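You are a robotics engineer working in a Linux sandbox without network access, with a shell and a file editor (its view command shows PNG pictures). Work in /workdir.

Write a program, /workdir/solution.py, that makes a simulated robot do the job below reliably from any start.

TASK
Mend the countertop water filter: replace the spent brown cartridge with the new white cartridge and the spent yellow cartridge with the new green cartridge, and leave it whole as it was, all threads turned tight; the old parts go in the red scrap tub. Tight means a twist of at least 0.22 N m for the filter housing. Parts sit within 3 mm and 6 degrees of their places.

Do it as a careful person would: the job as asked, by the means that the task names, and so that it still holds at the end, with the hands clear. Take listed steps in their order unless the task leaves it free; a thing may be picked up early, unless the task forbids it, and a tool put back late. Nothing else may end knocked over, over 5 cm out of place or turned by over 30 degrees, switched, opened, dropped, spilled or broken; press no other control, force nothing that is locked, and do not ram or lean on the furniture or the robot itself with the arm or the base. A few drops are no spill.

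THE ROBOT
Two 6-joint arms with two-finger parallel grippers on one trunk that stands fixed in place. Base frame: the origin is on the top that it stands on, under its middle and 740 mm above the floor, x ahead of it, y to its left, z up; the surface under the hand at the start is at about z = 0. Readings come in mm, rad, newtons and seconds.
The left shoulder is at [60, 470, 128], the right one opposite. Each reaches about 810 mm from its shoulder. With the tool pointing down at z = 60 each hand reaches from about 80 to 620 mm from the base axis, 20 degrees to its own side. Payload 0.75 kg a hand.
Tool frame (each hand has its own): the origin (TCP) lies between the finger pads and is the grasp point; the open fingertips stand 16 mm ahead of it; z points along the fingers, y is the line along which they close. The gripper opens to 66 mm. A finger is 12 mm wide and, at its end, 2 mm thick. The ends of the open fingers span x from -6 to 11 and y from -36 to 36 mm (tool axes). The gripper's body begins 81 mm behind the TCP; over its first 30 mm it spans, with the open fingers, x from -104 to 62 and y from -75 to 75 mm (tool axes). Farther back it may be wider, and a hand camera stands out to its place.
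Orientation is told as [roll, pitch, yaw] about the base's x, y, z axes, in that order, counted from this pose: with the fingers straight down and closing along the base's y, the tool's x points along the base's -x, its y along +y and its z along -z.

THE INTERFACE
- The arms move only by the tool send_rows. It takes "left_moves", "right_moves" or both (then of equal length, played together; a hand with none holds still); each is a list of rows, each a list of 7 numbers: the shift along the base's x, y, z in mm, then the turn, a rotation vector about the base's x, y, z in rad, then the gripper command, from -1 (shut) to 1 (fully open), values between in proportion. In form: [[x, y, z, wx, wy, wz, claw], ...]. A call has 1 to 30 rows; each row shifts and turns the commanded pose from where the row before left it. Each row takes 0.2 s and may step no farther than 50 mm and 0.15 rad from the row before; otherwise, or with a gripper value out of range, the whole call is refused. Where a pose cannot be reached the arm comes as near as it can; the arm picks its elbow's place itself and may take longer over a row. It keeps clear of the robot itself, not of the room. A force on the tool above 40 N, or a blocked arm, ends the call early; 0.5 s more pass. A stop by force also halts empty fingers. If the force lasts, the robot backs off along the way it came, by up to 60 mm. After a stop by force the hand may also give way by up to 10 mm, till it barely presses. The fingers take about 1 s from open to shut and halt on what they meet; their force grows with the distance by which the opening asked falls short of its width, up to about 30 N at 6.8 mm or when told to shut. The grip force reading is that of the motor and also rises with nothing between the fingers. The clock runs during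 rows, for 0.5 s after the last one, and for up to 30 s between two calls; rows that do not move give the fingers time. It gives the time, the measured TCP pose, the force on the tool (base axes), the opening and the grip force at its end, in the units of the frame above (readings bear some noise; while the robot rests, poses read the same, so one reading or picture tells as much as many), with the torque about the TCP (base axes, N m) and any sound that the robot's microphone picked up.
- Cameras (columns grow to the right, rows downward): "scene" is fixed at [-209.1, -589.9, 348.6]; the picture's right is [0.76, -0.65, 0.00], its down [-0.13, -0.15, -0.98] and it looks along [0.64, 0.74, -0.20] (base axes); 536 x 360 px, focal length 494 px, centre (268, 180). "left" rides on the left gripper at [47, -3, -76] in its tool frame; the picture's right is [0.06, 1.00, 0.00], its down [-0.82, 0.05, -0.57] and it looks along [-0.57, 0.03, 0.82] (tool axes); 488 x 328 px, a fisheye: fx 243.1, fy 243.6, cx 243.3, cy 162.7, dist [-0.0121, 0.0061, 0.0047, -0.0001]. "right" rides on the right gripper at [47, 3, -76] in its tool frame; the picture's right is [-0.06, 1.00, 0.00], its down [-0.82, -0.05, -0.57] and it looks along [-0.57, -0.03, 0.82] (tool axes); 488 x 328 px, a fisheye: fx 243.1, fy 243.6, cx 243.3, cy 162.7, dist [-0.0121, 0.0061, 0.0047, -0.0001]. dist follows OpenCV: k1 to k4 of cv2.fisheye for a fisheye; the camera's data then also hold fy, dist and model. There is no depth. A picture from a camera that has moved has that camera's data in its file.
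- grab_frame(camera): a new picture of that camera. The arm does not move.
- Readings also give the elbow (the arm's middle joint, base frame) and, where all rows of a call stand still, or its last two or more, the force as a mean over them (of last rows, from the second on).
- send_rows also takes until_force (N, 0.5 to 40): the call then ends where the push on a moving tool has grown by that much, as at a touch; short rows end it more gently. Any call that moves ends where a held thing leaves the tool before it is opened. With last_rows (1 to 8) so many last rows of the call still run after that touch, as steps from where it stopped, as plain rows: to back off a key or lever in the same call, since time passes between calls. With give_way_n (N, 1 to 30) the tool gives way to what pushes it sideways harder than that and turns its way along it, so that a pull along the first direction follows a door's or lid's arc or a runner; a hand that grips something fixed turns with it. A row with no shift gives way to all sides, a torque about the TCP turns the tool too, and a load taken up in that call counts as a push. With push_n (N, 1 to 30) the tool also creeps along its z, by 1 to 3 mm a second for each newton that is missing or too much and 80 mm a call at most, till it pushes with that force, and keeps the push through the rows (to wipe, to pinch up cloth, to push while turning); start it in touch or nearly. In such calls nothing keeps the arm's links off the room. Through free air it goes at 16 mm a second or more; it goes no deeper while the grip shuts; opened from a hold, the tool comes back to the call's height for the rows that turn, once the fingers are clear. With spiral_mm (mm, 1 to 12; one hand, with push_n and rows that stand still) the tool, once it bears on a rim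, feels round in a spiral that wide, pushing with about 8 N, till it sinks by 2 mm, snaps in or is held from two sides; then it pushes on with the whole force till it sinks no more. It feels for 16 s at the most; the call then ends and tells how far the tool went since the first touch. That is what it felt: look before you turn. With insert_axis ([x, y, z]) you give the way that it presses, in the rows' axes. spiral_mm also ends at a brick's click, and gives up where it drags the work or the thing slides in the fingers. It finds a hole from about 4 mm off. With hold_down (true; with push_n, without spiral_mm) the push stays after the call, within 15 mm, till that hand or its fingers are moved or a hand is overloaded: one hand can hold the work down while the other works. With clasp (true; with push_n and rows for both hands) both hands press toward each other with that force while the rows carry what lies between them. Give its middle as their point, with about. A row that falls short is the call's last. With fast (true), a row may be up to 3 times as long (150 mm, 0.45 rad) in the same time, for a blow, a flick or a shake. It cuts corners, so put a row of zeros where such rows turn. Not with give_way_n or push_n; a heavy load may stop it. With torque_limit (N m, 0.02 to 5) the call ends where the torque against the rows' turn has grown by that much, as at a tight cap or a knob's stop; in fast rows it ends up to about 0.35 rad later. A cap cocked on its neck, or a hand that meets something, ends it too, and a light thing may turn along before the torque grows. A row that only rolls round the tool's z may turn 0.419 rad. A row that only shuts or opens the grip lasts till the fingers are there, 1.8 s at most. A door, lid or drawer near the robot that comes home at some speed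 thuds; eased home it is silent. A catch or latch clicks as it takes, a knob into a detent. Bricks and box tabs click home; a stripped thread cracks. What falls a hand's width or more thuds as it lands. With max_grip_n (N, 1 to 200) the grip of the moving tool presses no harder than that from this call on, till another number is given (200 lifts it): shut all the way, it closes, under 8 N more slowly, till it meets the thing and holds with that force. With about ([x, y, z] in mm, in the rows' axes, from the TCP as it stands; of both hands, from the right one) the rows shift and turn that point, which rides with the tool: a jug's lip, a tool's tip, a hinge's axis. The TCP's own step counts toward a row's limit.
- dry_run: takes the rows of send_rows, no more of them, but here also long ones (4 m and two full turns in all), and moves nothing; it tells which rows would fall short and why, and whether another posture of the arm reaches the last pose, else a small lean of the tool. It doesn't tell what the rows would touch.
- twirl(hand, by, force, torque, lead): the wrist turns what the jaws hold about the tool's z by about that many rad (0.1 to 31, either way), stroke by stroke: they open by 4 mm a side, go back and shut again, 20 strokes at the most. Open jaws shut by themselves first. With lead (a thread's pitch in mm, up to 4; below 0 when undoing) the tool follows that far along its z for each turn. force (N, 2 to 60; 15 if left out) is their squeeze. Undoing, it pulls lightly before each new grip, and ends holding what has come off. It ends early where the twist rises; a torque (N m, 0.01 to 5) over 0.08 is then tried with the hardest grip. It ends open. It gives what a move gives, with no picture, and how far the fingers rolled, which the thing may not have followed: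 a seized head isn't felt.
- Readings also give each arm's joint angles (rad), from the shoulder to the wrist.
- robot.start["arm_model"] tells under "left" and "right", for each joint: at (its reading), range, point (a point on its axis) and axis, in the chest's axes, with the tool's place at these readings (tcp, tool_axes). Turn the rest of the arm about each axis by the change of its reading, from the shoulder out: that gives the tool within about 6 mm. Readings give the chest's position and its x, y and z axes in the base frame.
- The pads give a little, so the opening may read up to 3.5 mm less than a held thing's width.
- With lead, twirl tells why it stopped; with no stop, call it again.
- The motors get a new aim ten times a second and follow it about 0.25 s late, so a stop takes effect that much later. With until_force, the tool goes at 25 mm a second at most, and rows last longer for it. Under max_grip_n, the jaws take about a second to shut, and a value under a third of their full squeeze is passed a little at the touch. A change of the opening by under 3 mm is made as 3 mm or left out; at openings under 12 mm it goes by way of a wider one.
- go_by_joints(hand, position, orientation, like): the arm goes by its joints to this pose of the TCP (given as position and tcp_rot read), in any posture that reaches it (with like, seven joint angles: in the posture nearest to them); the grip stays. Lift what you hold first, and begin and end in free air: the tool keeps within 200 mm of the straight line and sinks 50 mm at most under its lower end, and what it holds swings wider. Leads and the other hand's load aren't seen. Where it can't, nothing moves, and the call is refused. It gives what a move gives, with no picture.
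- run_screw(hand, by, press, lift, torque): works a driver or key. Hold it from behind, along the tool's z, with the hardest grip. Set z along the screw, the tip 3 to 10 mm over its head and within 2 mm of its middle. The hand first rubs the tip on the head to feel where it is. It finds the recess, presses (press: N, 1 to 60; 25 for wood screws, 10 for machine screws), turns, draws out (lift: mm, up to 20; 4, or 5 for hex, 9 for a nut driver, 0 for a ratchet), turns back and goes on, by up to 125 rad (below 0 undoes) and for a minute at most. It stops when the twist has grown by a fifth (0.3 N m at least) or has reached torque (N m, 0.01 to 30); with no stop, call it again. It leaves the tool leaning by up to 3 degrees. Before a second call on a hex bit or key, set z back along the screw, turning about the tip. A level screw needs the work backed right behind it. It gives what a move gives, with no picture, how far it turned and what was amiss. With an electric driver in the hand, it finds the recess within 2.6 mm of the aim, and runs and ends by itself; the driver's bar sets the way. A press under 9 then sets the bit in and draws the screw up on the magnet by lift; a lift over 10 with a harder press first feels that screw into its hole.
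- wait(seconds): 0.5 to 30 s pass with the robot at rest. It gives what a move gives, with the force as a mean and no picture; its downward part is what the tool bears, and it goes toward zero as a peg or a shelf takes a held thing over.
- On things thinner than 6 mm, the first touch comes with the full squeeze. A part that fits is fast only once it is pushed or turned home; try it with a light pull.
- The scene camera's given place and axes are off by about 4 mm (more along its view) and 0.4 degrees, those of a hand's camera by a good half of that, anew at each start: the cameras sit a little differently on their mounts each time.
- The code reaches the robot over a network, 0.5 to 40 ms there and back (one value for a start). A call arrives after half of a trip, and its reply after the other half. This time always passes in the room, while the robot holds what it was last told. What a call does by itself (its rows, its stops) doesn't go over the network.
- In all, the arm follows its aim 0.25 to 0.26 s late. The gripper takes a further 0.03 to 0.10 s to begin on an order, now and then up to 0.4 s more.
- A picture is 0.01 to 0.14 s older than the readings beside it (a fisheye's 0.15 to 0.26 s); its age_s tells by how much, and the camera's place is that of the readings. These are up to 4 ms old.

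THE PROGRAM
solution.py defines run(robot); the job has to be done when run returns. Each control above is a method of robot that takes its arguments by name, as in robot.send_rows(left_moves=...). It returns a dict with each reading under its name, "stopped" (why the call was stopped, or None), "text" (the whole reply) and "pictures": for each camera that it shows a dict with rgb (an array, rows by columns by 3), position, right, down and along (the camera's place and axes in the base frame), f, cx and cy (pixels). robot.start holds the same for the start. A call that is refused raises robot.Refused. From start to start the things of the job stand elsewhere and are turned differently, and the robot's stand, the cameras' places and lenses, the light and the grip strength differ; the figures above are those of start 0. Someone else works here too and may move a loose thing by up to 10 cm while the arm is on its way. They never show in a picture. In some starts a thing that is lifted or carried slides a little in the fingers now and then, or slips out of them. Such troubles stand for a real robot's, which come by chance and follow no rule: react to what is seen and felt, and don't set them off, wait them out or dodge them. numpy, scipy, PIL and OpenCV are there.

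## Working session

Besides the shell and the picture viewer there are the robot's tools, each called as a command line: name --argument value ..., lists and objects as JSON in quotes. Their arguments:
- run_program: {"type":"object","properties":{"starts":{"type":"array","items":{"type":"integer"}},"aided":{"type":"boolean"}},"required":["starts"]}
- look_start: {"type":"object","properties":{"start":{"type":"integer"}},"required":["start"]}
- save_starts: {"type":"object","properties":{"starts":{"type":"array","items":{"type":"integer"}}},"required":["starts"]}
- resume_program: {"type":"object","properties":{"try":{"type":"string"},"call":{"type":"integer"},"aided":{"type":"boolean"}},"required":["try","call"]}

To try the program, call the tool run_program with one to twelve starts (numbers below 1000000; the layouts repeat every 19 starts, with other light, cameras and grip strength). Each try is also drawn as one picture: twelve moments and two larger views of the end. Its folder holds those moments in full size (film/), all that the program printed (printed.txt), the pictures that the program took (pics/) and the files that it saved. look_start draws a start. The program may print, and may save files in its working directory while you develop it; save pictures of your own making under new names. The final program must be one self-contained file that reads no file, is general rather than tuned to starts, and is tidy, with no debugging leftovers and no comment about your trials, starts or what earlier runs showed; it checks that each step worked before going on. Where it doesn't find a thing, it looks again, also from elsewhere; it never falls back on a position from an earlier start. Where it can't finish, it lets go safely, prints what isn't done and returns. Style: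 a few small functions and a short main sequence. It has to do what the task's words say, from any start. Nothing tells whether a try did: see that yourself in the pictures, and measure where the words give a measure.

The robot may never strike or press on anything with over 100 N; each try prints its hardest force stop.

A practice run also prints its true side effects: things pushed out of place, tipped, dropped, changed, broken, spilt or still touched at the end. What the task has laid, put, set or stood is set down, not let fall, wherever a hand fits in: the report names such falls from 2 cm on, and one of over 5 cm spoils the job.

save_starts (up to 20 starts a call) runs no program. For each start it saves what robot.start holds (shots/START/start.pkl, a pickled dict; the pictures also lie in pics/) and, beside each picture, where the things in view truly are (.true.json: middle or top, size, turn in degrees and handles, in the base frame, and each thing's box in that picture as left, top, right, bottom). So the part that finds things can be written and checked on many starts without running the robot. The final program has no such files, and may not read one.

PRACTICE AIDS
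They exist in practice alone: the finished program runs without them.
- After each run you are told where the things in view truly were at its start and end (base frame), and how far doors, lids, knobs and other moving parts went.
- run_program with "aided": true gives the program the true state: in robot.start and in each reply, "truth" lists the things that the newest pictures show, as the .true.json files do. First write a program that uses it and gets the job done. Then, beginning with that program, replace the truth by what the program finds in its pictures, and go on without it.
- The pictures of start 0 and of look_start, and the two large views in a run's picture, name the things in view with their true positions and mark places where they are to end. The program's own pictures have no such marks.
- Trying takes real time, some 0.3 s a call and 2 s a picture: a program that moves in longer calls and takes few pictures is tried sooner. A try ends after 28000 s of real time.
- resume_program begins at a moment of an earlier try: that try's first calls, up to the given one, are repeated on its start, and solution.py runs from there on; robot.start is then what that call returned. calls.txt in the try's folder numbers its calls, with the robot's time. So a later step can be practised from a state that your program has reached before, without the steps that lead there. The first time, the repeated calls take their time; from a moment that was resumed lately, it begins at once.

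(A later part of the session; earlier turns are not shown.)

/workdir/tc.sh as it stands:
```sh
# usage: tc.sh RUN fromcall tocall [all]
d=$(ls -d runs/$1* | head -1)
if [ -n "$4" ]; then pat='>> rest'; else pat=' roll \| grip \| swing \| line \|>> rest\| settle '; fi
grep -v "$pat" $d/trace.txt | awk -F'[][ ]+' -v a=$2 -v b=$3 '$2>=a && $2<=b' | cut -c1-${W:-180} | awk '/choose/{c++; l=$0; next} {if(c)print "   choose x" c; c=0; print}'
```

```bash
cd /workdir && W=215 sh tc.sh 037_start118 150 262 all | head -190
```

```text
[150 t=260]        settle l 3 p [151.8 -81.5  81.7] tip z 81.7 miss [0.5 0.2 1.7] 0.1 F [3.3, -18.9, 1.5] T [-0.02, -0.08, 0.11] j6 1.36 gap 53.4 
[151 t=262]        grip l 1 p [151.3 -80.7  81.8] tip z 81.8  F [3.8, -20.0, 1.4] T [0.13, -0.01, -0.09] j6 1.36 gap 30.4 
[152 t=263]        line l 1 p [152.  -78.5 123.1] tip z 41.2 miss [0.6 3.1 1.2] 0.6 F [-3.9, 19.7, -4.2] T [-0.17, 0.0, -0.05] j6 1.36 gap 30.4 
[154 t=264]     hold white cartridge 0.53 [ 0.5 -0.5 81.6] 0.0 gap 30.4 
   choose x1
[155 t=267]        line l 1 p [151.1 -70.7 209.7] tip z 128.7 miss [ 0.9 -1.9 -1.5] 0.1 F [3.8, -22.3, 6.1] T [0.17, -0.01, 0.09] j6 1.36 gap 30.4 
[156 t=270]        swing l 1 p [296.4  10.9 211.6] tip z 130.1  F [3.4, -6.1, -1.1] T [-0.09, -0.06, 0.08] j6 1.05 gap 30.4 
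[157 t=271]        line l 1 p [298.5  10.5 164.7] tip z 83.1 miss [ 2.2 -0.2 -0.9] 0.4 F [8.2, -15.4, 2.9] T [0.05, 0.11, -0.12] j6 1.04 gap 30.4 
[159 t=272]     hold white cartridge 0.71 [-0.  -0.8 81.3] 0.2 gap 30.4 
[159 t=272]     align 1 True filter [293.2 -71. ] -0.8 fit 141/0.90
[160 t=274]        line l 1 p [295.1  12.9 163.6] tip z 82.2 miss [ 0.  -1.8 -1.1] 0.2 F [8.4, -15.7, 1.5] T [-0.08, -0.08, 0.02] j6 1.05 gap 30.4 
[162 t=276]        line l 1 p [294.1  15.3 164.6] tip z 83.2 miss [-0.8  0.5 -0.1] 0.1 F [5.7, -11.2, -0.7] T [0.02, -0.09, 0.05] j6 1.05 gap 30.4 
[162 t=276]        settle l 3 p [294.1  15.3 164.6] tip z 83.2 miss [-0.8  0.5 -0.1] 0.1 F [5.7, -11.2, -0.7] T [0.02, -0.09, 0.05] j6 1.05 gap 30.4 
[163 t=277]        line l 1 p [294.5  14.3 147.7] tip z 66.3 miss [-0.2 -0.7 -0.7] 0.2 F [8.2, -16.3, 1.7] T [0.11, 0.13, 0.11] j6 1.04 gap 30.4 
[165 t=278]     hold white cartridge 0.69 [-0.3 -0.2 81.7] 0.2 gap 30.4 
[165 t=278]     align 1 True filter [293.3 -71.4] -0.9 fit 150/0.91
[165 t=278]        settle l 0 p [294.5  14.3 147.7] tip z 65.9 miss [-0.   0.3  0. ] 0.2 F [8.1, -15.6, 2.8] T [0.1, 0.11, 0.08] j6 1.04 gap 30.4 
[166 t=280]        line l 1 p [295.3  12.4 141.4] tip z 59.7 miss [ 1.1 -2.5  5.7] 0.8 F [3.1, -3.5, 7.2] T [0.23, 0.02, 0.09] j6 1.04 gap 30.4 
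[168 t=282]        lower l 2 p [295.   13.1 141.4] tip z 59.7  F [2.4, -6.3, 13.5] T [0.36, 0.17, 0.02] j6 1.04 gap 30.4 21.67094073345524
[168 t=282] PRINT Mishap: the white cartridge doesn't go into its socket
[168 t=282] >> recover 
[169 t=285]        line l 1 p [294.7  15.9 225.4] tip z 143.6 miss [-0.2  2.8  0.6] 0.0 F [-9.3, 15.8, -7.7] T [-0.1, -0.12, -0.09] j6 1.05 gap 30.4 
[169 t=285] >> insert left white cartridge brown
   choose x1
[170 t=287]        swing l 1 p [294.3  14.4 167.5] tip z 85.8  F [9.4, -16.3, 3.1] T [0.13, 0.06, 0.01] j6 1.04 gap 30.4 
[172 t=288]     hold white cartridge 0.74 [-0.1 -0.6 81.6] 0.0 gap 30.4 
[172 t=288]     align 1 True filter [292.9 -70.9] -0.8 fit 162/0.90
[172 t=288]        settle l 0 p [294.2  14.5 168.1] tip z 86.5 miss [-0.1 -0.6 -0. ] 0.3 F [8.7, -15.4, 2.7] T [0.12, 0.09, 0.01] j6 1.04 gap 30.4 
[173 t=290]        line l 1 p [295.8  14.5 149.2] tip z 67.6 miss [ 2.  -0.2  0.6] 0.2 F [6.9, -12.9, 2.1] T [0.11, 0.13, -0.12] j6 1.05 gap 30.4 
[175 t=291]     hold white cartridge 0.73 [ 0.  -0.2 81.6] -0.2 gap 30.4 
[175 t=291]     align 1 True filter [293.5 -71.2] -0.8 fit 143/0.92
[180 t=296]        settle l 5 p [294.8  13.6 147.8] tip z 66.2 miss [ 0.3 -0.9 -1.1] 0.4 F [3.7, -8.8, -0.1] T [0.16, 0.03, -0.01] j6 1.05 gap 30.4 
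[181 t=298]        line l 1 p [295.6  14.2 132.8] tip z 51.1 miss [ 1.1  0.6 -2.9] 0.3 F [-0.1, 0.0, 3.1] T [0.12, -0.01, -0.08] j6 1.05 gap 30.4 
[185 t=302]        lower l 4 p [294.9  14.1 119.5] tip z 37.8  F [4.8, -6.5, 13.3] T [0.51, 0.21, 0.09] j6 1.06 gap 30.4 -0.1585440061030141
[185 t=302] >> let_go left
[187 t=304]        grip l 1 p [294.6  13.9 120.1] tip z 120.1  F [-4.9, 8.9, -3.0] T [-0.06, -0.12, -0.04] j6 1.05 gap 52.6 
[188 t=306]        line l 1 p [296.6  11.8 181.3] tip z 181.3 miss [ 1.8 -2.1 -0.2] 0.2 F [-7.1, 13.3, -4.8] T [-0.15, -0.05, -0.09] j6 1.06 gap 52.6 
[190 t=307]     align 1 True filter [293.3 -70. ] -0.8 fit 170/0.89
[190 t=307]     in_socket white cartridge brown 0.76
[190 t=307] >> close_housing left brown
[190 t=307] >> put_on left housing of the brown cartridge brown
   choose x1
[190 t=307] >> pick left housing of the brown cartridge
   choose x1
[191 t=309]        grip l 1 p [296.5  11.  181.9] tip z 181.9  F [-3.2, 5.3, -0.8] T [0.15, 0.03, -0.05] j6 1.06 gap 65.5 
[192 t=312]        swing l 1 p [162.6 130.9 159.9] tip z 159.9  F [4.3, -8.3, 1.9] T [0.11, 0.14, -0.07] j6 1.23 gap 65.5 
[194 t=312]     see housing of the brown cartridge 0.65 standing 20 [163.8 132.5   0. ]
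[194 t=312]     track housing of the brown cartridge 
[195 t=314]        line l 1 p [162.1 134.1 137.3] tip z 137.3 miss [-1.7  1.6  2.3] 0.2 F [-0.4, -0.3, 3.6] T [0.15, 0.03, -0.09] j6 1.23 gap 65.5 
[196 t=315]        settle l 1 p [163.5 132.6 137. ] tip z 137.0 miss [-0.3  0.1  2. ] 0.7 F [-0.7, 0.4, 3.4] T [0.12, 0.1, 0.06] j6 1.23 gap 65.5 
[197 t=316]        line l 1 p [163.5 131.6  95.6] tip z 95.6 miss [-0.2 -0.8 -1.4] 0.1 F [-0.3, -1.5, 2.7] T [0.1, 0.1, 0.01] j6 1.23 gap 65.5 
[198 t=317]        settle l 1 p [163.6 132.1  95. ] tip z 95.0 miss [-0.2 -0.3 -2. ] 0.1 F [-0.6, 0.0, 3.0] T [-0.1, 0.0, 0.08] j6 1.23 gap 65.5 
[199 t=319]        grip l 1 p [163.9 132.4  95. ] tip z 95.0  F [-0.4, 1.6, 3.8] T [-0.18, -0.01, 0.03] j6 1.23 gap 52.3 
[200 t=320]        line l 1 p [163.9 134.8 133.7] tip z 38.6 miss [-0.1  2.9 -1.4] 0.3 F [0.4, -1.1, -6.6] T [-0.12, -0.06, -0.03] j6 1.23 gap 52.3 
[202 t=322]     hold housing of the brown cartridge 0.58 [-1.  -0.5 95.7] -0.1 gap 52.3 
   choose x1
[203 t=325]        line l 1 p [132.  241.2 142.4] tip z 46.7 miss [0.8 0.7 1.6] 0.6 F [2.3, -5.9, 1.2] T [-0.03, 0.05, 0.0] j6 1.23 gap 52.3 
[204 t=328]        swing l 1 p [239.  112.6 238.9] tip z 143.2  F [-6.0, 8.4, -6.9] T [-0.09, -0.07, 0.14] j6 1.07 gap 52.3 
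[205 t=331]        line l 1 p [291.8  16.4 241.9] tip z 146.2 miss [0.6 1.6 1.2] 0.4 F [-8.4, 14.5, -8.7] T [-0.09, 0.0, 0.08] j6 1.05 gap 52.3 
[207 t=332]     hold housing of the brown cartridge 0.79 [ 2.2 -0.3 91.3] -3.7 gap 52.3 
[207 t=332]     align 1 True filter [292.5 -69.9] -0.8 fit 212/0.95
[208 t=333]        line l 1 p [289.5  12.6 230.3] tip z 139.0 miss [  0.3  -1.3 -11.1] 1.2 F [11.5, -19.2, 6.6] T [0.1, 0.11, -0.09] j6 1.06 gap 52.3 
[209 t=334]        line l 1 p [288.6  14.8 238.5] tip z 147.3 miss [ 0.4 -0.1 -2.8] 0.3 F [5.8, -8.5, -1.8] T [-0.1, 0.03, -0.12] j6 1.07 gap 52.3 
[209 t=334]        settle l 2 p [288.6  14.8 238.5] tip z 147.3 miss [ 0.4 -0.1 -2.8] 0.3 F [5.8, -8.5, -1.8] T [-0.1, 0.03, -0.12] j6 1.07 gap 52.3 
[210 t=337]        line l 1 p [287.2  15.2 162. ] tip z 70.8 miss [-0.9 -0.7  3.8] 0.3 F [7.4, -16.2, 1.7] T [0.16, 0.01, -0.04] j6 1.08 gap 52.3 
[212 t=338]     hold housing of the brown cartridge 0.78 [ 0.8 -0.  96.6] -2.9 gap 52.3 
[212 t=338]     align 1 True filter [293.6 -70.9] -0.8 fit 140/0.89
[213 t=340]        line l 1 p [289.   16.3 159.3] tip z 62.8 miss [ 0.3  2.2 -1.1] 0.1 F [-6.5, 12.4, -4.6] T [-0.05, -0.17, 0.02] j6 1.09 gap 52.3 
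[215 t=342]        line l 1 p [290.   15.5 161.5] tip z 65.0 miss [1.5 1.7 1.1] 0.2 F [-6.3, 14.2, -4.3] T [-0.13, 0.03, -0.07] j6 1.09 gap 52.3 
[217 t=343]        settle l 5 p [290.   12.9 160.3] tip z 63.8 miss [ 1.5 -1.4 -0.1] 0.2 F [-3.1, 9.2, -2.1] T [0.07, 0.13, -0.07] j6 1.09 gap 52.3 
[218 t=345]        line l 1 p [287.7  15.5 150.7] tip z 54.1 miss [-1.3  2.   0.1] 0.4 F [7.5, -15.9, 1.1] T [0.07, 0.15, 0.11] j6 1.08 gap 52.3 
[220 t=347]        lower l 2 p [287.6  15.6 148.3] tip z 51.7  F [6.5, -12.4, 3.9] T [0.1, 0.15, 0.09] j6 1.08 gap 52.3 0.7443325208982259
[221 t=350]        roll l 1 p [287.3  15.3 148. ] tip z 51.4  F [5.1, -8.4, 3.1] T [0.11, 0.01, -0.12] j6 1.32 gap 52.3 True
[221 t=350]     on_thread False [291.5  14.5  51.4] -0.12 
[222 t=351]        lower l 1 p [287.2  15.5 147.8] tip z 51.3  F [5.6, -10.2, 7.4] T [0.27, 0.1, -0.06] j6 1.32 gap 52.3 0.2848543942179447
[223 t=352]        roll l 1 p [287.2  15.5 148.2] tip z 51.7  F [4.6, -8.5, 5.5] T [0.15, 0.01, -0.11] j6 1.57 gap 52.3 True
[223 t=352]     on_thread False [292.   13.5  51.7] -0.11 
[223 t=352] PRINT Mishap: the housing of the brown cartridge doesn't find its thread
[223 t=352] >> recover 
[224 t=356]        line l 1 p [287.6  14.8 238.3] tip z 141.8 miss [ 0.6 -1.  -1.2] 0.2 F [-8.3, 15.1, -8.6] T [-0.11, -0.09, 0.11] j6 1.56 gap 52.3 
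[224 t=356] >> close_housing left brown
[224 t=356] >> put_on left housing of the brown cartridge brown
   choose x1
[225 t=358]        line l 1 p [237.4 116.9 241.3] tip z 144.9 miss [-0.8  3.5  3. ] 0.2 F [5.5, -9.0, 3.1] T [0.09, 0.09, -0.14] j6 1.58 gap 52.3 
[226 t=362]        swing l 1 p [237.4 115.9 243.5] tip z 146.9  F [-4.5, 6.2, -5.1] T [-0.02, -0.04, 0.09] j6 0.55 gap 52.3 
[227 t=365]        line l 1 p [289.3  17.7 241.7] tip z 145.1 miss [-0.2  0.5  0.1] 0.0 F [-9.1, 15.2, -8.4] T [-0.06, -0.11, 0.1] j6 0.54 gap 52.3 
[229 t=366]     hold housing of the brown cartridge 0.67 [-2.2 -0.6 98.6] -1.9 gap 52.3 
[229 t=366]     align 1 True filter [292.6 -70. ] -0.8 fit 163/0.98
[230 t=367]        line l 1 p [287.6  18.1 240.8] tip z 142.4 miss [-0.2 -0.4 -1. ] 0.3 F [-9.7, 15.2, -8.8] T [-0.09, -0.1, 0.08] j6 0.54 gap 52.3 
[230 t=367]        settle l 1 p [287.6  18.1 240.8] tip z 142.4 miss [-0.2 -0.4 -1. ] 0.3 F [-9.7, 15.2, -8.8] T [-0.09, -0.1, 0.08] j6 0.54 gap 52.3 
[231 t=370]        line l 1 p [289.   17.7 160.2] tip z 61.7 miss [ 0.5 -0.5 -5.3] 0.7 F [8.2, -15.6, 1.9] T [0.09, 0.13, -0.05] j6 0.53 gap 52.3 
[233 t=371]     hold housing of the brown cartridge 0.68 [-2.  -0.4 98.3] -1.9 gap 52.3 
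[233 t=371]     align 1 True filter [293.  -70.9] -0.9 fit 131/0.97
[235 t=373]        settle l 2 p [288.7  17.9 158.5] tip z 60.3 miss [-0.4  0.4 -0.6] 0.5 F [7.4, -15.1, 0.5] T [-0.11, -0.07, -0.09] j6 0.53 gap 52.3 
[236 t=374]        line l 1 p [287.1  19.9 149.1] tip z 50.9 miss [-1.   2.7 -3.1] 0.5 F [7.7, -13.1, 1.4] T [0.07, 0.11, -0.09] j6 0.55 gap 52.3 
[237 t=376]        lower l 1 p [286.1  19.7 148.9] tip z 50.7  F [5.1, -7.8, 0.1] T [-0.06, 0.02, -0.04] j6 0.55 gap 52.3 -0.27208422641162144
[238 t=377]        roll l 1 p [284.5  19.6 148.8] tip z 50.6  F [7.6, -13.6, 1.8] T [0.04, 0.02, -0.08] j6 0.79 gap 52.3 True
[238 t=377]     on_thread False [289.7  17.   50.6] -0.08 
[239 t=378]        lower l 1 p [284.3  19.9 149.8] tip z 51.6  F [6.5, -11.6, 6.2] T [0.16, 0.04, -0.07] j6 0.80 gap 52.3 0.6215640090824337
[240 t=380]        roll l 1 p [283.8  19.7 149.2] tip z 51.0  F [5.6, -9.8, 4.0] T [0.1, -0.02, -0.13] j6 1.04 gap 52.3 True
[240 t=380]     on_thread False [289.3  16.6  51. ] -0.13 
[240 t=380] PRINT Mishap: the housing of the brown cartridge doesn't find its thread
[240 t=380] >> recover 
[241 t=383]        line l 1 p [282.7  19.8 240.1] tip z 141.9 miss [-1.8  0.7 -1.1] 0.5 F [-7.8, 15.1, -8.8] T [-0.08, -0.14, 0.07] j6 1.05 gap 52.3 
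[241 t=383] >> close_housing left brown
[241 t=383] >> put_on left housing of the brown cartridge brown
   choose x1
[242 t=386]        line l 1 p [231.5 121.8 240.4] tip z 142.2 miss [-2.4  3.4  0.3] 0.0 F [6.6, -10.0, 3.2] T [0.14, 0.05, -0.09] j6 1.05 gap 52.3 
[243 t=388]        swing l 1 p [238.5 118.2 244.3] tip z 146.1  F [-5.9, 7.7, -5.8] T [-0.15, 0.06, 0.09] j6 0.55 gap 52.3 
[244 t=391]        line l 1 p [290.2  16.8 242.6] tip z 144.3 miss [ 1.5 -0.7 -0.7] 0.4 F [-9.0, 15.9, -8.9] T [-0.11, -0.1, 0.09] j6 0.54 gap 52.3 
[246 t=392]     hold housing of the brown cartridge 0.69 [-2.6 -0.7 98.9] -1.4 gap 52.3 
[246 t=392]     align 1 True filter [293.1 -70.6] -0.8 fit 165/0.98
[247 t=393]        settle l 1 p [289.   17.1 243.1] tip z 144.3 miss [ 0.1 -1.1 -0.1] 0.2 F [-3.8, 4.3, -2.7] T [-0.1, -0.08, 0.08] j6 0.54 gap 52.3 
[248 t=396]        line l 1 p [289.2  18.3 154.7] tip z 55.8 miss [  0.2   1.2 -11.2] 0.8 F [7.0, -14.5, 2.0] T [0.08, 0.12, -0.01] j6 0.54 gap 52.3 
[250 t=397]     hold housing of the brown cartridge 0.69 [-2.2 -0.2 98.2] -1.4 gap 52.3 
[250 t=397]     align 1 True filter [293.4 -71.6] -0.8 fit 130/0.97
[253 t=400]        settle l 3 p [288.9  16.7 153.5] tip z 55.3 miss [-0.5  0.1 -1.1] 0.3 F [6.5, -12.7, -0.3] T [-0.12, -0.08, 0.02] j6 0.54 gap 52.3 
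[254 t=401]        line l 1 p [289.2  18.3 149.4] tip z 51.2 miss [-0.4  2.1 -2.8] 0.5 F [6.1, -15.4, 1.8] T [0.11, 0.06, 0.11] j6 0.54 gap 52.3 
[255 t=402]        lower l 1 p [288.8  19.1 148.6] tip z 50.4  F [7.5, -15.1, 1.5] T [0.06, 0.01, 0.07] j6 0.54 gap 52.3 -0.607777894074502
[256 t=405]        roll l 1 p [288.2  18.9 148.5] tip z 50.3  F [4.6, -10.2, 1.0] T [-0.17, 0.1, -0.08] j6 0.78 gap 52.3 True
[256 t=405]     on_thread False [292.4  17.   50.3] -0.08 
[257 t=406]        lower l 1 p [288.7  18.8 148. ] tip z 49.9  F [6.2, -13.6, 2.4] T [0.12, -0.05, -0.07] j6 0.78 gap 52.3 -1.1415790278719555
[258 t=408]        roll l 1 p [287.8  18.1 148.5] tip z 50.4  F [1.3, -4.4, -1.2] T [-0.14, 0.09, -0.11] j6 1.03 gap 52.3 True
[258 t=408]     on_thread False [292.1  15.6  50.4] -0.11 
[258 t=408] PRINT Mishap: the housing of the brown cartridge doesn't find its thread
[258 t=408] >> recover 
[259 t=411]        line l 1 p [286.4  22.3 247.2] tip z 149.0 miss [-1.   4.2  6. ] 0.2 F [-8.2, 15.3, -8.4] T [-0.05, -0.09, -0.08] j6 1.03 gap 52.3 
[259 t=411] >> close_housing left brown
[259 t=411] >> put_on left housing of the brown cartridge brown
   choose x1
[260 t=414]        line l 1 p [237.1 123.1 248.1] tip z 150.0 miss [0.4 2.6 1. ] 0.1 F [4.4, -10.0, 3.3] T [0.1, 0.07, 0.02] j6 1.03 gap 52.3 
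[261 t=416]        swing l 1 p [238.1 114.9 243.6] tip z 145.5  F [-4.7, 7.6, -5.4] T [0.05, -0.04, 0.12] j6 0.55 gap 52.3 
[262 t=419]        line l 1 p [286.6  14.7 240.1] tip z 142.0 miss [-2.4 -2.1 -3. ] 0.1 F [-9.5, 16.0, -8.7] T [-0.12, -0.03, -0.03] j6 0.54 gap 52.3 
```

```bash
cd /workdir && cat src/1_head.py src/2_arm.py
```

```text
"""Replace the two spent cartridges of the countertop water filter.

The hand cameras survey the table; the filter's known shape serves to calibrate
both arms.  For each cartridge the nearer arm unscrews and parks the housing, lays
the spent cartridge in the tub, seats the new one and screws the housing tight.
What one arm can't reach is passed to the other by way of the table.
Lengths are in mm, angles in rad, places in the base frame.
"""
import contextlib
import itertools

import cv2
import numpy as np
from scipy.optimize import least_squares
from scipy.spatial.transform import Rotation

UP = np.array([0.0, 0.0, 1.0])
DOWN = np.diag([-1.0, 1.0, -1.0])   # tool axes with the fingers straight down
OPEN = 66.0

# The filter's frame lies on the table under the middle socket, with y toward the inlet.
BASE_HALF_WIDTH, BASE_ENDS, BASE_TOP, BASE_FILLET = 55.1, (-195.6, 135.3), 38.0, 8.0
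SOCKETS = {"yellow": -85.0, "black": 0.0, "brown": 85.0}
SPENT, NEW = ("brown", "yellow"), ("white", "green")
LABEL_X, LABEL_HALF = -41.2, (7.1, 18.1)
NECK_TOP, SEAL_TOP, SPOUT_Y = 58.0, 42.0, -165.0
THREAD_RISE, THREAD_TURN = 9.0, 6 * np.pi
CARTRIDGE, HOUSING = (16.5, 95.0), (27.0, 112.0)   # radius, length
COLLAR = 25.3, 5.0   # radius and height of a housing's white ring
GLASS_SHIFT = 1.9   # a held housing looks that much nearer to the camera than it is
TUB_SIZE, TUB_FLOOR = np.array([160.0, 125.0, 40.0]), 4.0
TABLE_EDGE = -70.0
SEEN = {"white": 0.3, None: 0.51}   # the evidence that a thing of a colour must have, if not 0.4
SNUG, TIGHT, FIRM = 0.33, 0.55, 0.75   # N m as read, which includes the wrist's friction
WRIST_BEND = 0.35, 2.03   # clear of the singular straight wrist and of the joint's stop
GRIP_DEPTH, STROKE = 15.0, 5.7   # from a thing's top to the TCP; the last joint's range


class Trouble(Exception):
    """A step that can't be done."""


def rot(vector):
    return Rotation.from_rotvec(vector).as_matrix()


def unrot(matrix):
    return Rotation.from_matrix(matrix).as_rotvec()


def norm(vectors):
    return np.linalg.norm(vectors, axis=-1)


def unit(vectors):
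    return vectors / (norm(vectors)[..., None] + 1e-9)


def ramp(values, low, high):
    return np.clip((values - low) / (high - low), 0, 1)


def lattice(*axes):
    return np.stack(np.meshgrid(*axes, indexing="ij"), -1).reshape(-1, len(axes))


def level(angles):
    return np.stack([np.cos(angles), np.sin(angles), np.zeros_like(angles)], -1)


def placed(pose, points):
    """Base-frame places of points given in the frame of a flat pose (x, y, yaw)."""
    return np.asarray(points, float) @ rot(UP * pose[2]).T + [pose[0], pose[1], 0]


def relative(pose, points):
    return (np.asarray(points, float) - [pose[0], pose[1], 0]) @ rot(UP * pose[2])


# ---------------------------------------------------------------- arms

class Arm:
    """One arm: its kinematics, its calibration and moves that allow for joint friction."""

    JOINTS = [0, 1, 3, 4, 5, 6]
    STILL = np.array([1.5, 3.0, 2.5, 2.5, 2.5, 8.0]) * 1e-3   # joint errors not worth a move

    def __init__(self, robot, side):
        self.robot, self.side = robot, side
        start, model = robot.start, robot.start["arm_model"][side]
        chest, origin = np.array(start["chest axes"]).T, np.array(start["chest position"])
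        self.q0, self.limits = (np.array(model[key])[self.JOINTS] for key in ("at", "range"))
        self.points = np.array(model["point"])[self.JOINTS] @ chest.T + origin
        self.axes = unit(np.array(model["axis"])[self.JOINTS] @ chest.T)
        self.tool = rot(unrot(chest @ np.array(model["tool_axes"]).T)), chest @ model["tcp"] + origin
        self.shoulder, self.hand = self.points[1], norm(self.tool[1] - self.points[4])
        self.span = norm(np.diff(self.points[[1, 2, 4]], axis=0)).sum() - 8   # from shoulder to wrist at most
        self.spin = np.sign(self.axes[5] @ self.tool[0][:, 2])   # the last joint's way about the tool's z
        self.calibration = np.zeros(12)   # joint offsets, then the camera's turn and shift on its mount
        self.lag_up = np.array([5.0, -5.0, -3.0, 2.0, 2.0, 6.0]) * 1e-3   # command less angle, by direction
        self.lag_down = np.array([-6.0, -22.0, -18.0, -2.0, -1.0, -6.0]) * 1e-3
        self.opening, self.held = OPEN, None
        self.snags = []   # poses at which a move went wrong
        self.note(start)
        self.command, self.synced = self.balance, False
        picture = start["pictures"][side]
        R = Rotation.from_euler("xyz", start[side + "_tcp_rot"]).as_matrix() @ DOWN
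        camera = rot(unrot(np.array([picture[key] for key in ("right", "down", "along")]).T))
        self.mount = R.T @ camera, R.T @ (np.array(picture["position"]) - start[side + "_position"])

    def note(self, reply):
        self.reply = reply
        self.angles = np.array(reply[self.side + "_joint angles"])[self.JOINTS]
        self.gap, self.torque = reply[self.side + "_finger_gap"], reply[self.side + "_ft_torque"][2]
        self.stopped = reply["stopped"] or ("out of reach" if "out of reach" in reply["text"] else None)
        if self.stopped:
            self.command, self.synced = self.balance, False

    @property
    def balance(self):
        """The command under which the arm stays where it is and presses on nothing."""
        return self.angles + (self.lag_up + self.lag_down) / 2

    @property
    def q(self):
        """The true joint angles."""
        return self.angles + self.calibration[:6]

    def chain(self, q):
        """Tool axes, TCP, joint axes and joint points for one or many postures."""
        q = np.asarray(q)
        turns = rot((self.axes * (q - self.q0)[..., None]).reshape(-1, 3)).reshape(*q.shape, 3, 3)
        R, shift = np.broadcast_to(np.eye(3), (*q.shape[:-1], 3, 3)), 0.0
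        axes, points = [], []
        for j, (axis, point) in enumerate(zip(self.axes, self.points)):
            axes.append(R @ axis)
            points.append(R @ point + shift)
            R = R @ turns[..., j, :, :]
            shift = points[-1] - R @ point
        return R @ self.tool[0], R @ self.tool[1] + shift, np.stack(axes, -2), np.stack(points, -2)

    def pose(self, q=None):
        return self.chain(self.q if q is None else q)[:2]

    def camera(self, angles, calibration):
        R, p = self.pose(angles + calibration[:6])
        return R @ rot(calibration[6:9]) @ self.mount[0], p + R @ (self.mount[1] + calibration[9:])

    def solve(self, R, p, seed=None):
        """The posture that puts the tool at a pose, or None."""
        wrist = p - R[:, 2] * self.hand - self.shoulder
        if norm(wrist) > self.span:
            return None
        if seed is None:
            was = self.points[4] - self.shoulder
            swing = np.arctan2(np.cross(was, wrist) @ self.axes[0], was[:2] @ wrist[:2])
            q = np.array([self.q0[0] + swing, 0.1, 1.4, 0.0, 1.6, 0.0])
            twist = self.pose(q)[0].T @ R
            q[5] = np.arctan2(twist[1, 0] - twist[0, 1], twist[0, 0] + twist[1, 1]) * self.spin
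        else:
            q = np.array(seed)
        for _ in range(30):
            now, tcp, axes, points = self.chain(q)
            jacobian = np.vstack([np.cross(axes, tcp - points).T / 300, axes.T])
            error = np.r_[(p - tcp) / 300, unrot(R @ now.T)]
            if norm(error) < 1e-4:
                if seed is None:
                    q[5] = (q[5] + np.pi) % (2 * np.pi) - np.pi
                reading = q - self.calibration[:6]
                inside = (reading > self.limits[:, 0] + 0.06) & (reading < self.limits[:, 1] - 0.06)
                return q if inside.all() else None
            step = np.linalg.solve(jacobian.T @ jacobian + 1e-6 * np.eye(6), jacobian.T @ error)
            q += step * min(1, 0.4 / abs(step).max())
        return None

    def reach(self, R, p, seed=None, most=0.3):
        """Like solve, but where the arm is too short the tool leans about its tip."""
        for lean in np.arange(0, most + 0.005, 0.01):
            leaning = rot(lean * unit(np.cross(p - self.shoulder, UP))) @ R
            q = self.solve(leaning, p + (R - leaning) @ self.tip, seed)
            if q is not None or norm(p - R[:, 2] * self.hand - self.shoulder) < self.span:
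                return q
        return None

    @property
    def tip(self):
        """The foot of what is held, or else the TCP, in the tool's frame."""
        return self.held.in_hand[0] if self.held else np.zeros(3)

    @property
    def tip_place(self):
        R, p = self.pose()
        return p + R @ self.tip

    def holds(self, thing, slack=12.0):
        """Whether the shut fingers stand as wide as a thing, less some slack."""
        return -slack < self.gap - 2 * thing.radius < 3

    def sync(self):
        """Make the robot's commanded pose known again; only in free air."""
        if not self.synced:
            command = self.balance
            R, p = self.pose(command)
            self.note(self.robot.go_by_joints(
                hand=self.side, position=p.tolist(), like=self.reply[self.side + "_joint angles"],
                orientation=Rotation.from_matrix(R @ DOWN.T).as_euler("xyz").tolist()))
            self.command, self.synced = command, True

    def send(self, commands, **options):
        """Play commanded joint angles, one set a row. False if the robot stopped early."""
        R, p = self.pose(np.vstack([self.command, commands]))
        rows = np.c_[np.diff(p, axis=0), unrot(R[1:] @ R[:-1].transpose(0, 2, 1)),
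                     np.full(len(commands), 2 * self.opening / OPEN - 1)]
        for first in range(0, len(rows), 30):
            reply = self.robot.send_rows(**{self.side + "_moves": rows[first:first + 30].tolist()}, **options)
            self.command = np.array(commands[:first + 30][-1])
            self.note(reply)
            if self.stopped:
                return False
        return True

    def snag(self, reason, R, p):
        """Note a pose that later plans should avoid; gives the error to raise."""
        self.snags.append((R, p))
        return Trouble(f"the {self.side} arm {reason}")

    def play(self, commands):
        if not self.send(commands + commands[-1:]):
            raise self.snag(f"was stopped: {self.stopped}", *self.pose())

    def follow(self, postures, learn=True):
        """Pass through postures, one a row, leading each joint by its friction lag."""
        before, reached, lag = self.angles, self.q, self.command - self.angles
        commands = []
        for q in postures:
            moves = abs(q - reached) > self.STILL
            lag = np.where(moves, np.where(q > reached, self.lag_up, self.lag_down), lag)
            reached = np.where(moves, q, reached)
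            commands.append(reached - self.calibration[:6] + lag)
        self.play(commands)
        if learn:
            seen, moved = self.command - self.angles, self.angles - before
            rising = lag == self.lag_up
            self.lag_up = np.where(rising & (moved > 0.002), seen, np.maximum(self.lag_up, seen))
            self.lag_down = np.where(~rising & (moved < -0.002), seen, np.minimum(self.lag_down, seen))

    def swing(self, goal, step=28.0):
        """Go to a posture, straight in the joints."""
        R, p = self.pose(np.linspace(self.q, goal, 12))
        turn = norm(unrot(R[1:] @ R[:-1].transpose(0, 2, 1))).max()
        rows = int(11 * max(norm(np.diff(p, axis=0)).max() / step, turn / 0.095) * 1.25) + 1
        self.follow(self.q + np.outer(eased(rows), goal - self.q))

    def line(self, R, p, step=14.0, learn=True):
        """Go to a pose along a straight line."""
        R0, p0 = self.pose()
        turn, postures = unrot(R @ R0.T), [self.q]
        for part in eased(int(max(norm(p - p0) / step, norm(turn) / 0.07) * 1.25) + 1):
            postures.append(self.reach(rot(turn * part) @ R0, p0 + (p - p0) * part, postures[-1]))
            if postures[-1] is None:
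                raise self.snag("can't reach a place", R, p)
        self.follow(postures[1:], learn)

    def back_off(self, R, p):
        """Go to a pose nearby or, if the wrist doesn't allow that, just to its place."""
        if self.reach(R, p, self.q) is not None:
            return self.line(R, p)
        _, tcp, axes, points = self.chain(self.q)
        levers = np.cross(axes, tcp - points)[:3]
        return self.swing(self.q + np.r_[np.linalg.lstsq(levers.T, p - tcp, rcond=0.1)[0], 0, 0, 0], 14.0)

    def settle(self, R, p, within=0.8):
        """Creep in free air till the tool's tip is at its place."""
        for _ in range(5):
            now, tcp, axes, points = self.chain(self.q)
            miss = p + R @ self.tip - tcp - now @ self.tip
            tilt = 0 if self.solve(R, p, self.q) is None else norm(unrot(R @ now.T)[:2])
            levers = np.cross(axes, tcp + now @ self.tip - points)[3:5, :2]
            bend = np.linalg.lstsq(levers.T, miss[:2], rcond=0.2)[0]   # the wrist has the least friction
            if abs(miss[2]) > 4 or tilt > 0.016 or norm(miss[:2]) > 3:
                self.line(R, p)
            elif norm(miss[:2]) > within and (abs(bend) > self.STILL[3:5]).any():
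                self.follow([self.q + np.r_[0, 0, 0, bend, 0]])
            else:
                return

    def shift(self, way, step=6.0):
        """Shift the commanded pose, whatever the tool touches."""
        (R, p), commands = self.pose(self.command), [self.command]
        for part in np.linspace(0, 1, int(norm(way) / step) + 2)[1:]:
            commands.append(self.reach(R, p + way * part, commands[-1]))
            if commands[-1] is None:
                raise self.snag("can't reach a place", R, p)
        self.play(commands[1:])

    def lower(self, height, beyond=30.0):
        """Go on down till the tool's tip meets something, expected at a height. Gives how far above that it is."""
        stalls = 0
        while stalls < (1 if self.tip_place[2] < height + 4 else 2) and self.tip_place[2] > height - beyond:
            was = self.tip_place[2]
            self.shift(-4 * UP, 2.1)
            stalls = stalls + 1 if was - self.tip_place[2] < 1.2 else 0
        return self.tip_place[2] - height

    def relax(self):
        self.send([self.balance] * 2)

    def roll(self, angle, rise=0.0, step=0.38, **options):
        """Turn the last joint to an angle while the tool rises. False if the robot stopped early."""
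        rows = int(abs(angle - self.command[5]) / step) + 1
        R, p = self.pose(self.command)
        goal = self.solve(R, p + UP * rise, self.command)
        goal = self.command.copy() if goal is None else goal
        goal[5] = angle
        return self.send(np.linspace(self.command, goal, rows + 1)[1:], **options)

    def grip(self, opening, **options):
        self.opening = opening
        self.send([self.command] * 2, **options)

    def look(self):
        self.note(self.robot.wait(seconds=0.5))   # a picture is older than the readings
        return View(self, self.robot.grab_frame(camera=self.side)["pictures"][self.side])


def eased(rows):
    """Parts of the way after each row of a move that starts and ends gently."""
    parts = np.arange(1, rows + 1) / rows
    return parts - 0.25 * np.sin(2 * np.pi * parts) / (2 * np.pi)
```

```bash
cd /workdir && W=190 sh tc.sh 037_start118 263 322 all | grep -E "lower|on_thread|roll|hold|PRINT" | head -50; cat src/9_dev.py | head -95
```

```text
[264 t=420]     hold housing of the brown cartridge 0.62 [-5.  -0.7 97.8] -0.3 gap 52.3 
[268 t=425]     hold housing of the brown cartridge 0.67 [-4.4 -0.4 98.3] -0.3 gap 52.3 
[274 t=432]        lower l 2 p [288.9  19.4 148.1] tip z 49.9  F [6.4, -12.4, 5.2] T [0.28, 0.07, -0.02] j6 0.54 gap 52.3 -1.0696691175851782
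[275 t=434]        roll l 1 p [288.7  18.8 149.1] tip z 50.9  F [-1.2, -0.1, -3.0] T [-0.11, 0.08, -0.08] j6 0.78 gap 52.3 True
[275 t=434]     on_thread False [293.5  15.4  50.9] -0.08 
[276 t=436]        lower l 1 p [288.5  19.2 148.5] tip z 50.3  F [2.2, -5.9, 4.8] T [0.19, 0.22, -0.1] j6 0.78 gap 52.3 -0.6719072212435719
[277 t=437]        roll l 1 p [288.5  18.  148.5] tip z 50.3  F [1.9, -4.2, 2.0] T [-0.04, 0.02, -0.14] j6 1.03 gap 52.3 True
[277 t=437]     on_thread False [293.9  15.2  50.3] -0.14 
[277 t=437] PRINT Mishap: the housing of the brown cartridge doesn't find its thread
[283 t=449]     hold housing of the brown cartridge 0.65 [-4.7 -0.3 96.1] -0.0 gap 52.3 
[286 t=454]     hold housing of the brown cartridge 0.66 [-4.5 -0.3 99.5] 0.1 gap 52.3 
[293 t=461]        lower l 3 p [290.7  13.6 151.5] tip z 52.1  F [5.2, -8.5, 11.5] T [0.34, 0.05, -0.02] j6 0.53 gap 52.3 1.1171833632280652
[294 t=463]        roll l 1 p [294.7  15.8 151.2] tip z 51.8  F [6.0, -7.3, 12.3] T [0.4, 0.06, -0.14] j6 0.77 gap 52.3 True
[294 t=463]     on_thread False [300.   11.9  51.8] -0.14 
[295 t=464]        lower l 1 p [294.3  16.5 151.4] tip z 52.1  F [4.7, -7.3, 14.1] T [0.49, 0.0, -0.1] j6 0.77 gap 52.3 1.0565413577760978
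[296 t=466]        roll l 1 p [297.7  19.1 150.4] tip z 50.9  F [0.5, 6.7, 8.5] T [0.27, -0.01, -0.22] j6 1.02 gap 52.3 True
[296 t=466]     on_thread False [303.4  16.9  50.9] -0.22 
[296 t=466] PRINT Mishap: the housing of the brown cartridge doesn't find its thread
[302 t=478]     hold housing of the brown cartridge 0.70 [-1.9 -0.3 97.8] -0.8 gap 52.3 
[307 t=484]     hold housing of the brown cartridge 0.68 [-0.9 -0.8 99.8] -0.9 gap 52.3 
[312 t=490]        lower l 3 p [291.9  17.  147.1] tip z 47.3  F [8.0, -14.5, 4.8] T [0.54, -0.11, -0.01] j6 0.54 gap 52.3 -3.653259672332098
[313 t=491]        roll l 1 p [291.2  16.6 147.1] tip z 47.4  F [-0.2, -0.2, 0.1] T [0.22, 0.05, 0.08] j6 0.57 gap 52.3 False
[313 t=491]     on_thread True [294.4  13.7  47.4] 0.08 
[314 t=492]        roll l 1 p [293.8  18.  147.2] tip z 147.2  F [4.8, -4.9, 4.3] T [-0.02, 0.96, 0.14] j6 -0.42 gap 52.3 True
[316 t=495]        roll l 1 p [291.4  16.6 143.9] tip z 143.9  F [1.9, -4.8, -0.7] T [-0.08, 0.05, -0.06] j6 2.83 gap 65.9 True
[318 t=502]        roll l 1 p [292.2  16.2 141.2] tip z 141.2  F [2.0, -3.4, -0.5] T [-0.52, 0.29, 0.13] j6 -2.85 gap 53.0 True
[320 t=507]        roll l 1 p [291.5  16.1 144.4] tip z 144.4  F [0.8, -1.0, 2.3] T [0.14, -0.05, -0.09] j6 2.83 gap 65.9 True
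[322 t=514]        roll l 1 p [292.5  15.7 142. ] tip z 142.0  F [6.0, -10.5, 2.7] T [-0.39, 0.36, 0.1] j6 -2.84 gap 52.3 True


# ================================================================ DEV TAIL
import pickle, traceback, time as _time, copy as _copy
np.set_printoptions(precision=1, suppress=True, linewidth=220)
LOG = []; CUR = {}; OUT = []
def say(*a):
    OUT.append(f"[{len(LOG)} t={CUR.get('t',0):.0f}] " + ' '.join(str(x) for x in a))
_print = print
def print(*a):
    say('PRINT', *a); _print(*a)
def _strip(r):
    r = dict(r)
    if r.get('pictures'): r['pictures'] = {k: {a: b for a, b in v.items() if a != 'rgb'} for k, v in r['pictures'].items()}
    return r
class Proxy:
    def __init__(s, robot): s.robot = robot; s.start = robot.start; s.Refused = robot.Refused
    def __getattr__(s, name):
        def call(**k):
            r = getattr(s.robot, name)(**k); LOG.append((name, k, _strip(r))); CUR['t'] = r.get('time_s', CUR.get('t', 0))
            if r.get('truth'): CUR['truth'] = r['truth']
            extra = ' | '.join(l for l in r['text'].split('\n') if not l.startswith(('time_s', 'left_', 'right_', 'chest', 'left joints', 'right joints', 'head pan', 'stops so far')))
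            if name != 'grab_frame' and (r['stopped'] or extra.strip()): say('   !', name, r['stopped'], extra[:300])
            return r
        return call
def _truth(thing):
    nm = {'brown': 'spent brown cartridge', 'yellow': 'spent yellow cartridge'}.get(thing.colour, f'{thing.colour} cartridge') if thing.colour else 'filter housing'
    c = [t for t in CUR.get('truth', []) if t['name'] == nm and 'centre' in t]
    if not c or thing.foot is None: return ''
    t = min(c, key=lambda t: norm(np.array(t['centre']) - thing.at(.5)))
    return f"est {thing.at(.5)} tilt {np.degrees(np.arccos(np.clip(thing.axis[2],-1,1))):.1f} err {thing.at(.5) - t['centre']} truetilt {t['tilt']}"
def _snap(kind, **k):
    w = CUR['world']
    SNAP.append(dict(kind=kind, call=len(LOG), filter=_copy.copy(w.filter), tub=_copy.copy(w.tub), back=w.back, cal=[a.calibration.copy() for a in w.arms],
        held=[a.held and a.held.name for a in w.arms], things={t.name: (_copy.copy(t.foot), _copy.copy(t.axis), t.socket, t.in_hand, t.lost, t.rise) for t in (*w.housings.values(), *w.cartridges.values())}, truth=CUR.get('truth'), **k))
SNAP = []
def _trace(name, after=None, before=None):
    f = globals()[name]
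    def g(*a, **k):
        if before: before(*a)
        r = f(*a, **k)
        if after: after(r, *a)
        return r
    globals()[name] = g
def _ft():
    w = CUR['world']; c = [t for t in CUR.get('truth', []) if t['name'] == 'black cartridge']
    return f"filter {w.filter[:2]} {np.degrees(w.filter[2]):.1f} fit {CUR['fit'][0]}/{CUR['fit'][1]:.2f}" + (f" err {w.filter[:2] - c[0]['centre'][:2]}" if c else '')
def _nm(a): return ' '.join(getattr(x, 'side', None) or getattr(x, 'name', None) or x for x in a if isinstance(x, (Arm, Thing, str)))
for _n in ('survey', 'open_housing', 'discard', 'insert', 'close_housing', 'pick', 'park', 'recover', 'let_go', 'take_off', 'put_on', 'search', 'drag'):
    if _n in globals(): _trace(_n, before=lambda *a, _n=_n: (say('>>', _n, _nm(a)), _snap(_n)))
_trace('adjust', lambda r, w, views, matches, *a: CUR.update(fit=((abs(r) < 1.8).sum(), (abs(r) < 1.8).sum() / max(1, sum(m[3] for m in matches)))))
_trace('align_filter', lambda r, w, views, *a: say('    align', len(views), r, _ft()))
_trace('find_loose', lambda r, w, views, t, rad: say('    find_loose', t.name, len(views), rad, r, t.socket, _truth(t)), lambda w, views, t, rad: _snap('relocate', thing=t.name, views=[v.call for v in views], radius=rad))
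_trace('find_thing', lambda r, w, views, t, m, rad, ly: (rad == 20 and _snap('track', thing=t.name, views=[v.call for v in views], middle=m, lying=ly), say('    see', t.name, f'{r[0]:.2f}', 'lying' if ly else 'standing', rad, r[1])))
_trace('track', lambda r, w, a, t: say('    track', t.name, _truth(t)))
_trace('find_slab', lambda r, v, c, *a: say('    slab', c, f'{r[1]:.2f}'))
_trace('rate_in_socket', lambda r, w, v, t, k: say('    in_socket', t.name, k, f'{r:.2f}'))
_trace('path_margin', lambda r, *a: CUR.update(margin=max(r, CUR.get('margin', -99))))
_trace('travel', lambda r, *a: CUR['margin'] < 0 and say('    margin', f"{CUR['margin']:.0f}"), lambda *a: CUR.update(margin=-99))
_trace('screw_down', lambda r, *a: say('    screw_down', r and f'{r:.2f}'))
_trace('twist', lambda r, arm, h, angle: 0 < angle < 0.1 and say('    tighten', f'{r:.3f}', arm.reply[arm.side + '_ft_torque'][2], arm.gap))
_trace('on_thread', lambda r, arm: say('    on_thread', r, arm.tip_place, arm.torque, _truth(arm.held)))
_trace('upside_down', lambda r, v, t: say('    upside_down', t.name, r))
_trace('measure_hold', lambda r, v, t: say('    hold', t.name, f'{r:.2f}', t.in_hand[0], f'{np.degrees(np.arctan2(t.in_hand[1][0], -t.in_hand[1][2])):.1f}', 'gap', v.arm.gap, _truth(t)), lambda v, t: _snap('hold', thing=t.name, views=[v.call]))
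_trace('find_tub', lambda r, w, views: say('    tub', len(views), r, w.tub, [(t['centre'], t['yaw']) for t in CUR.get('truth', []) if 'tub' in t['name'] and 'centre' in t]))
_trace('choose', lambda r, w, arm, poses, *a: say('    choose', arm.side, len(poses), r[0], f'room {r[1]:.0f}'))
_look = Arm.look
def _look2(s):
    v = _look(s); v.call = len(LOG); _snap('look', side=s.side); return v
Arm.look = _look2
_W = World.__init__
def _W2(s, robot): CUR['world'] = s; _W(s, robot)
World.__init__ = _W2
def _armtrace(name):
    f = getattr(Arm, name)
    def g(s, *a, **k):
        n = len(LOG); r = f(s, *a, **k); R, p = s.pose(); rp = s.reply
        miss = f'miss {p + R @ s.tip - a[1] - a[0] @ s.tip} {np.degrees(norm(unrot(R @ a[0].T)[:2])):.1f}' if name in ('settle', 'line') else ''
        say('      ', name, s.side[0], len(LOG) - n, 'p', p, 'tip z %.1f' % (p + R @ s.tip)[2], miss, 'F', rp[s.side + '_force'], 'T', rp[s.side + '_ft_torque'], 'j6 %.2f gap %.1f' % (s.angles[5], s.gap), r if r is not None else '')
        return r
    setattr(Arm, name, g)
for _n in ('settle', 'line', 'lower', 'roll', 'grip', 'swing'): _armtrace(_n)
_run = run
def run(robot):
    t0 = _time.process_time()
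    try: _run(Proxy(robot))
    except Exception:
        say(traceback.format_exc()); _print(traceback.format_exc()[-900:])
    _print('calls', len(LOG), 'time', CUR.get('t'), 'cpu %.0f' % (_time.process_time() - t0))
    pickle.dump((robot.start, LOG, SNAP), open('log.pkl', 'wb')); open('trace.txt', 'w').write('\n'.join(OUT) + '\n')
```

```bash
cd /workdir && for r in runs/03[147]_start*/; do grep -B2 "on_thread" $r/trace.txt | grep -E "lower|on_thread" | awk -v r=$(basename $r) '{print r, $0}' ; done | sed -E 's/\[[0-9]+ t=[0-9]+\] +//; s/gap [0-9.]+//; s/ +/ /g' | paste - - | sed -E 's/\t[^ ]+ / | /' | cut -c1-200 | head -120
```

```text
031_start53 lower l 1 p [298.3 18.2 146.5] tip z 53.0 F [7.7, -13.1, 1.8] T [0.12, -0.05, -0.03] j6 1.08 2.0364705808604526 | on_thread False [298.8 17.2 53. ] -0.08 est [298.2 20.6 111.3] tilt 1.6 er
031_start53 lower l 1 p [298. 18.8 146.3] tip z 52.8 F [9.6, -14.2, 7.2] T [0.27, -0.08, -0.11] j6 1.32 1.8370966587270203 | on_thread False [299.2 16.5 53.5] -0.09 est [298.2 20.6 111.3] tilt 1.6 err
031_start53 on_thread True [300.3 17.6 52.6] 0.17 est [296.5 19.1 124.3] tilt 0.7 err [-2.5 3.1 17.3] truetilt 0 | on_thread True [ 301.7 -151.6 52.7] 0.19 est [ 300.5 -150. 125.9] tilt 0.5 err [ 0.5 
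031_start56 on_thread True [294.1 18.1 53.3] 0.15 est [293.6 19.9 114.3] tilt 0.9 err [-2.4 2.9 7.3] truetilt 0 | on_thread True [ 296.4 -151.3 52.5] 0.16 est [ 295.7 -152.1 132.2] tilt 0.2 err [-1.3 
031_start57 on_thread True [349.8 65. 52.2] 0.18 est [351. 64.6 117.4] tilt 1.3 err [ 1. -0.4 10.4] truetilt 0 | on_thread True [249.4 64. 52.7] 0.12 est [248.7 67.1 116.1] tilt 0.9 err [-1.3 2.1 9.1]
031_start58 on_thread True [ 243.9 -106. 52.2] 0.11 est [ 245.4 -105.5 128.4] tilt 0.4 err [-1.6 1.5 21.4] truetilt 0 | on_thread True [197. 13.8 51.9] 0.18 est [196.4 13.7 123.2] tilt 0.5 err [-3.6 -
031_start59 on_thread True [ 198.7 -155.5 44.3] 0.13 est [ 196.9 -154.1 123.1] tilt 0.2 err [-3.1 0.9 16.1] truetilt 0 | on_thread True [303. 13. 51.5] 0.13 est [301.4 11.9 113.1] tilt 0.5 err [ 1.4 -
031_start60 on_thread True [ 300. -155.8 53. ] 0.21 est [ 301.7 -157.8 123.6] tilt 0.3 err [ 1.7 -2.8 16.6] truetilt 0 | on_thread True [303.5 11.3 52.1] 0.19 
034_start100 on_thread True [ 302.2 -158.5 45.7] 0.1  | on_thread True [254.4 110.7 52.6] 0.12 
034_start101 on_thread True [251.4 -55.9 54.8] 0.16  | on_thread True [201.6 16.3 51.2] 0.17 
034_start102 on_thread True [ 199.7 -153.7 45.9] 0.2  | on_thread True [243. 114. 52.1] 0.18 
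034_start103 on_thread True [240.6 -55.2 52.5] 0.18  | on_thread True [305.5 16.6 51.6] 0.13 
034_start104 on_thread True [ 304.9 -152.1 44.6] 0.14  | on_thread True [290.9 14.8 52.2] 0.18 
034_start105 on_thread True [ 292.5 -153.8 45.6] 0.16  | on_thread True [295.3 13.4 45.2] 0.16 
034_start106 on_thread True [ 295.3 -152.7 53. ] 0.18  | on_thread True [195.6 11.5 52.3] 0.19 
034_start107 on_thread True [ 197.6 -156.3 51.4] 0.16  | on_thread True [191.3 10.9 53.2] 0.11 
034_start108 on_thread True [ 187.3 -156.1 52.9] 0.15  | on_thread True [302. 15.1 52.9] 0.17 
034_start109 on_thread True [ 301.5 -155.3 52.2] 0.15  | on_thread True [298. 15.6 53.9] 0.15 
037_start110 on_thread True [ 300.8 -150.1 45.5] 0.16  | on_thread True [205.2 66.3 49.5] 0.09 
037_start111 on_thread True [ 203.8 -102. 53.5] 0.13  | lower l 1 p [194.3 15.8 154.4] tip z 54.9 F [3.6, -12.8, 2.5] T [0.11, 0.13, 0.03] j6 1.19 3.9130473227671985
037_start112 on_thread False [194.7 16.4 52. ] -0.09  | on_thread True [195.6 14.9 49.9] 0.12 
037_start112 on_thread True [ 194.1 -152. 54. ] 0.12  | on_thread True [299.2 16.2 52.9] 0.17 
037_start113 on_thread True [ 298.2 -153.2 54. ] 0.22  | on_thread True [349.4 66.4 53.6] 0.16 
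037_start114 on_thread True [ 350.9 -100.6 50.8] 0.14  | on_thread True [248.3 64. 49.4] 0.13 
037_start115 on_thread True [ 245.8 -101.8 43.6] 0.13  | on_thread True [197.5 14. 52.6] 0.16 
037_start116 on_thread True [ 195.7 -156.5 52.8] 0.17  | on_thread True [302.1 13.3 44.8] 0.13 
037_start117 on_thread True [ 301.4 -154.9 44.2] 0.16  | lower l 2 p [287.6 15.6 148.3] tip z 51.7 F [6.5, -12.4, 3.9] T [0.1, 0.15, 0.09] j6 1.08 0.7443325208982259
037_start118 on_thread False [291.5 14.5 51.4] -0.12  | lower l 1 p [287.2 15.5 147.8] tip z 51.3 F [5.6, -10.2, 7.4] T [0.27, 0.1, -0.06] j6 1.32 0.2848543942179447
037_start118 on_thread False [292. 13.5 51.7] -0.11  | lower l 1 p [286.1 19.7 148.9] tip z 50.7 F [5.1, -7.8, 0.1] T [-0.06, 0.02, -0.04] j6 0.55 -0.27208422641162144
037_start118 on_thread False [289.7 17. 50.6] -0.08  | lower l 1 p [284.3 19.9 149.8] tip z 51.6 F [6.5, -11.6, 6.2] T [0.16, 0.04, -0.07] j6 0.80 0.6215640090824337
037_start118 on_thread False [289.3 16.6 51. ] -0.13  | lower l 1 p [288.8 19.1 148.6] tip z 50.4 F [7.5, -15.1, 1.5] T [0.06, 0.01, 0.07] j6 0.54 -0.607777894074502
037_start118 on_thread False [292.4 17. 50.3] -0.08  | lower l 1 p [288.7 18.8 148. ] tip z 49.9 F [6.2, -13.6, 2.4] T [0.12, -0.05, -0.07] j6 0.78 -1.1415790278719555
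037_start118 on_thread False [292.1 15.6 50.4] -0.11  | lower l 2 p [288.9 19.4 148.1] tip z 49.9 F [6.4, -12.4, 5.2] T [0.28, 0.07, -0.02] j6 0.54 -1.0696691175851782
037_start118 on_thread False [293.5 15.4 50.9] -0.08  | lower l 1 p [288.5 19.2 148.5] tip z 50.3 F [2.2, -5.9, 4.8] T [0.19, 0.22, -0.1] j6 0.78 -0.6719072212435719
037_start118 on_thread False [293.9 15.2 50.3] -0.14  | lower l 3 p [290.7 13.6 151.5] tip z 52.1 F [5.2, -8.5, 11.5] T [0.34, 0.05, -0.02] j6 0.53 1.1171833632280652
037_start118 on_thread False [300. 11.9 51.8] -0.14  | lower l 1 p [294.3 16.5 151.4] tip z 52.1 F [4.7, -7.3, 14.1] T [0.49, 0.0, -0.1] j6 0.77 1.0565413577760978
037_start118 on_thread False [303.4 16.9 50.9] -0.22  | on_thread True [294.4 13.7 47.4] 0.08 
037_start118 on_thread True [ 291.9 -152.6 52.2] 0.13 	
```

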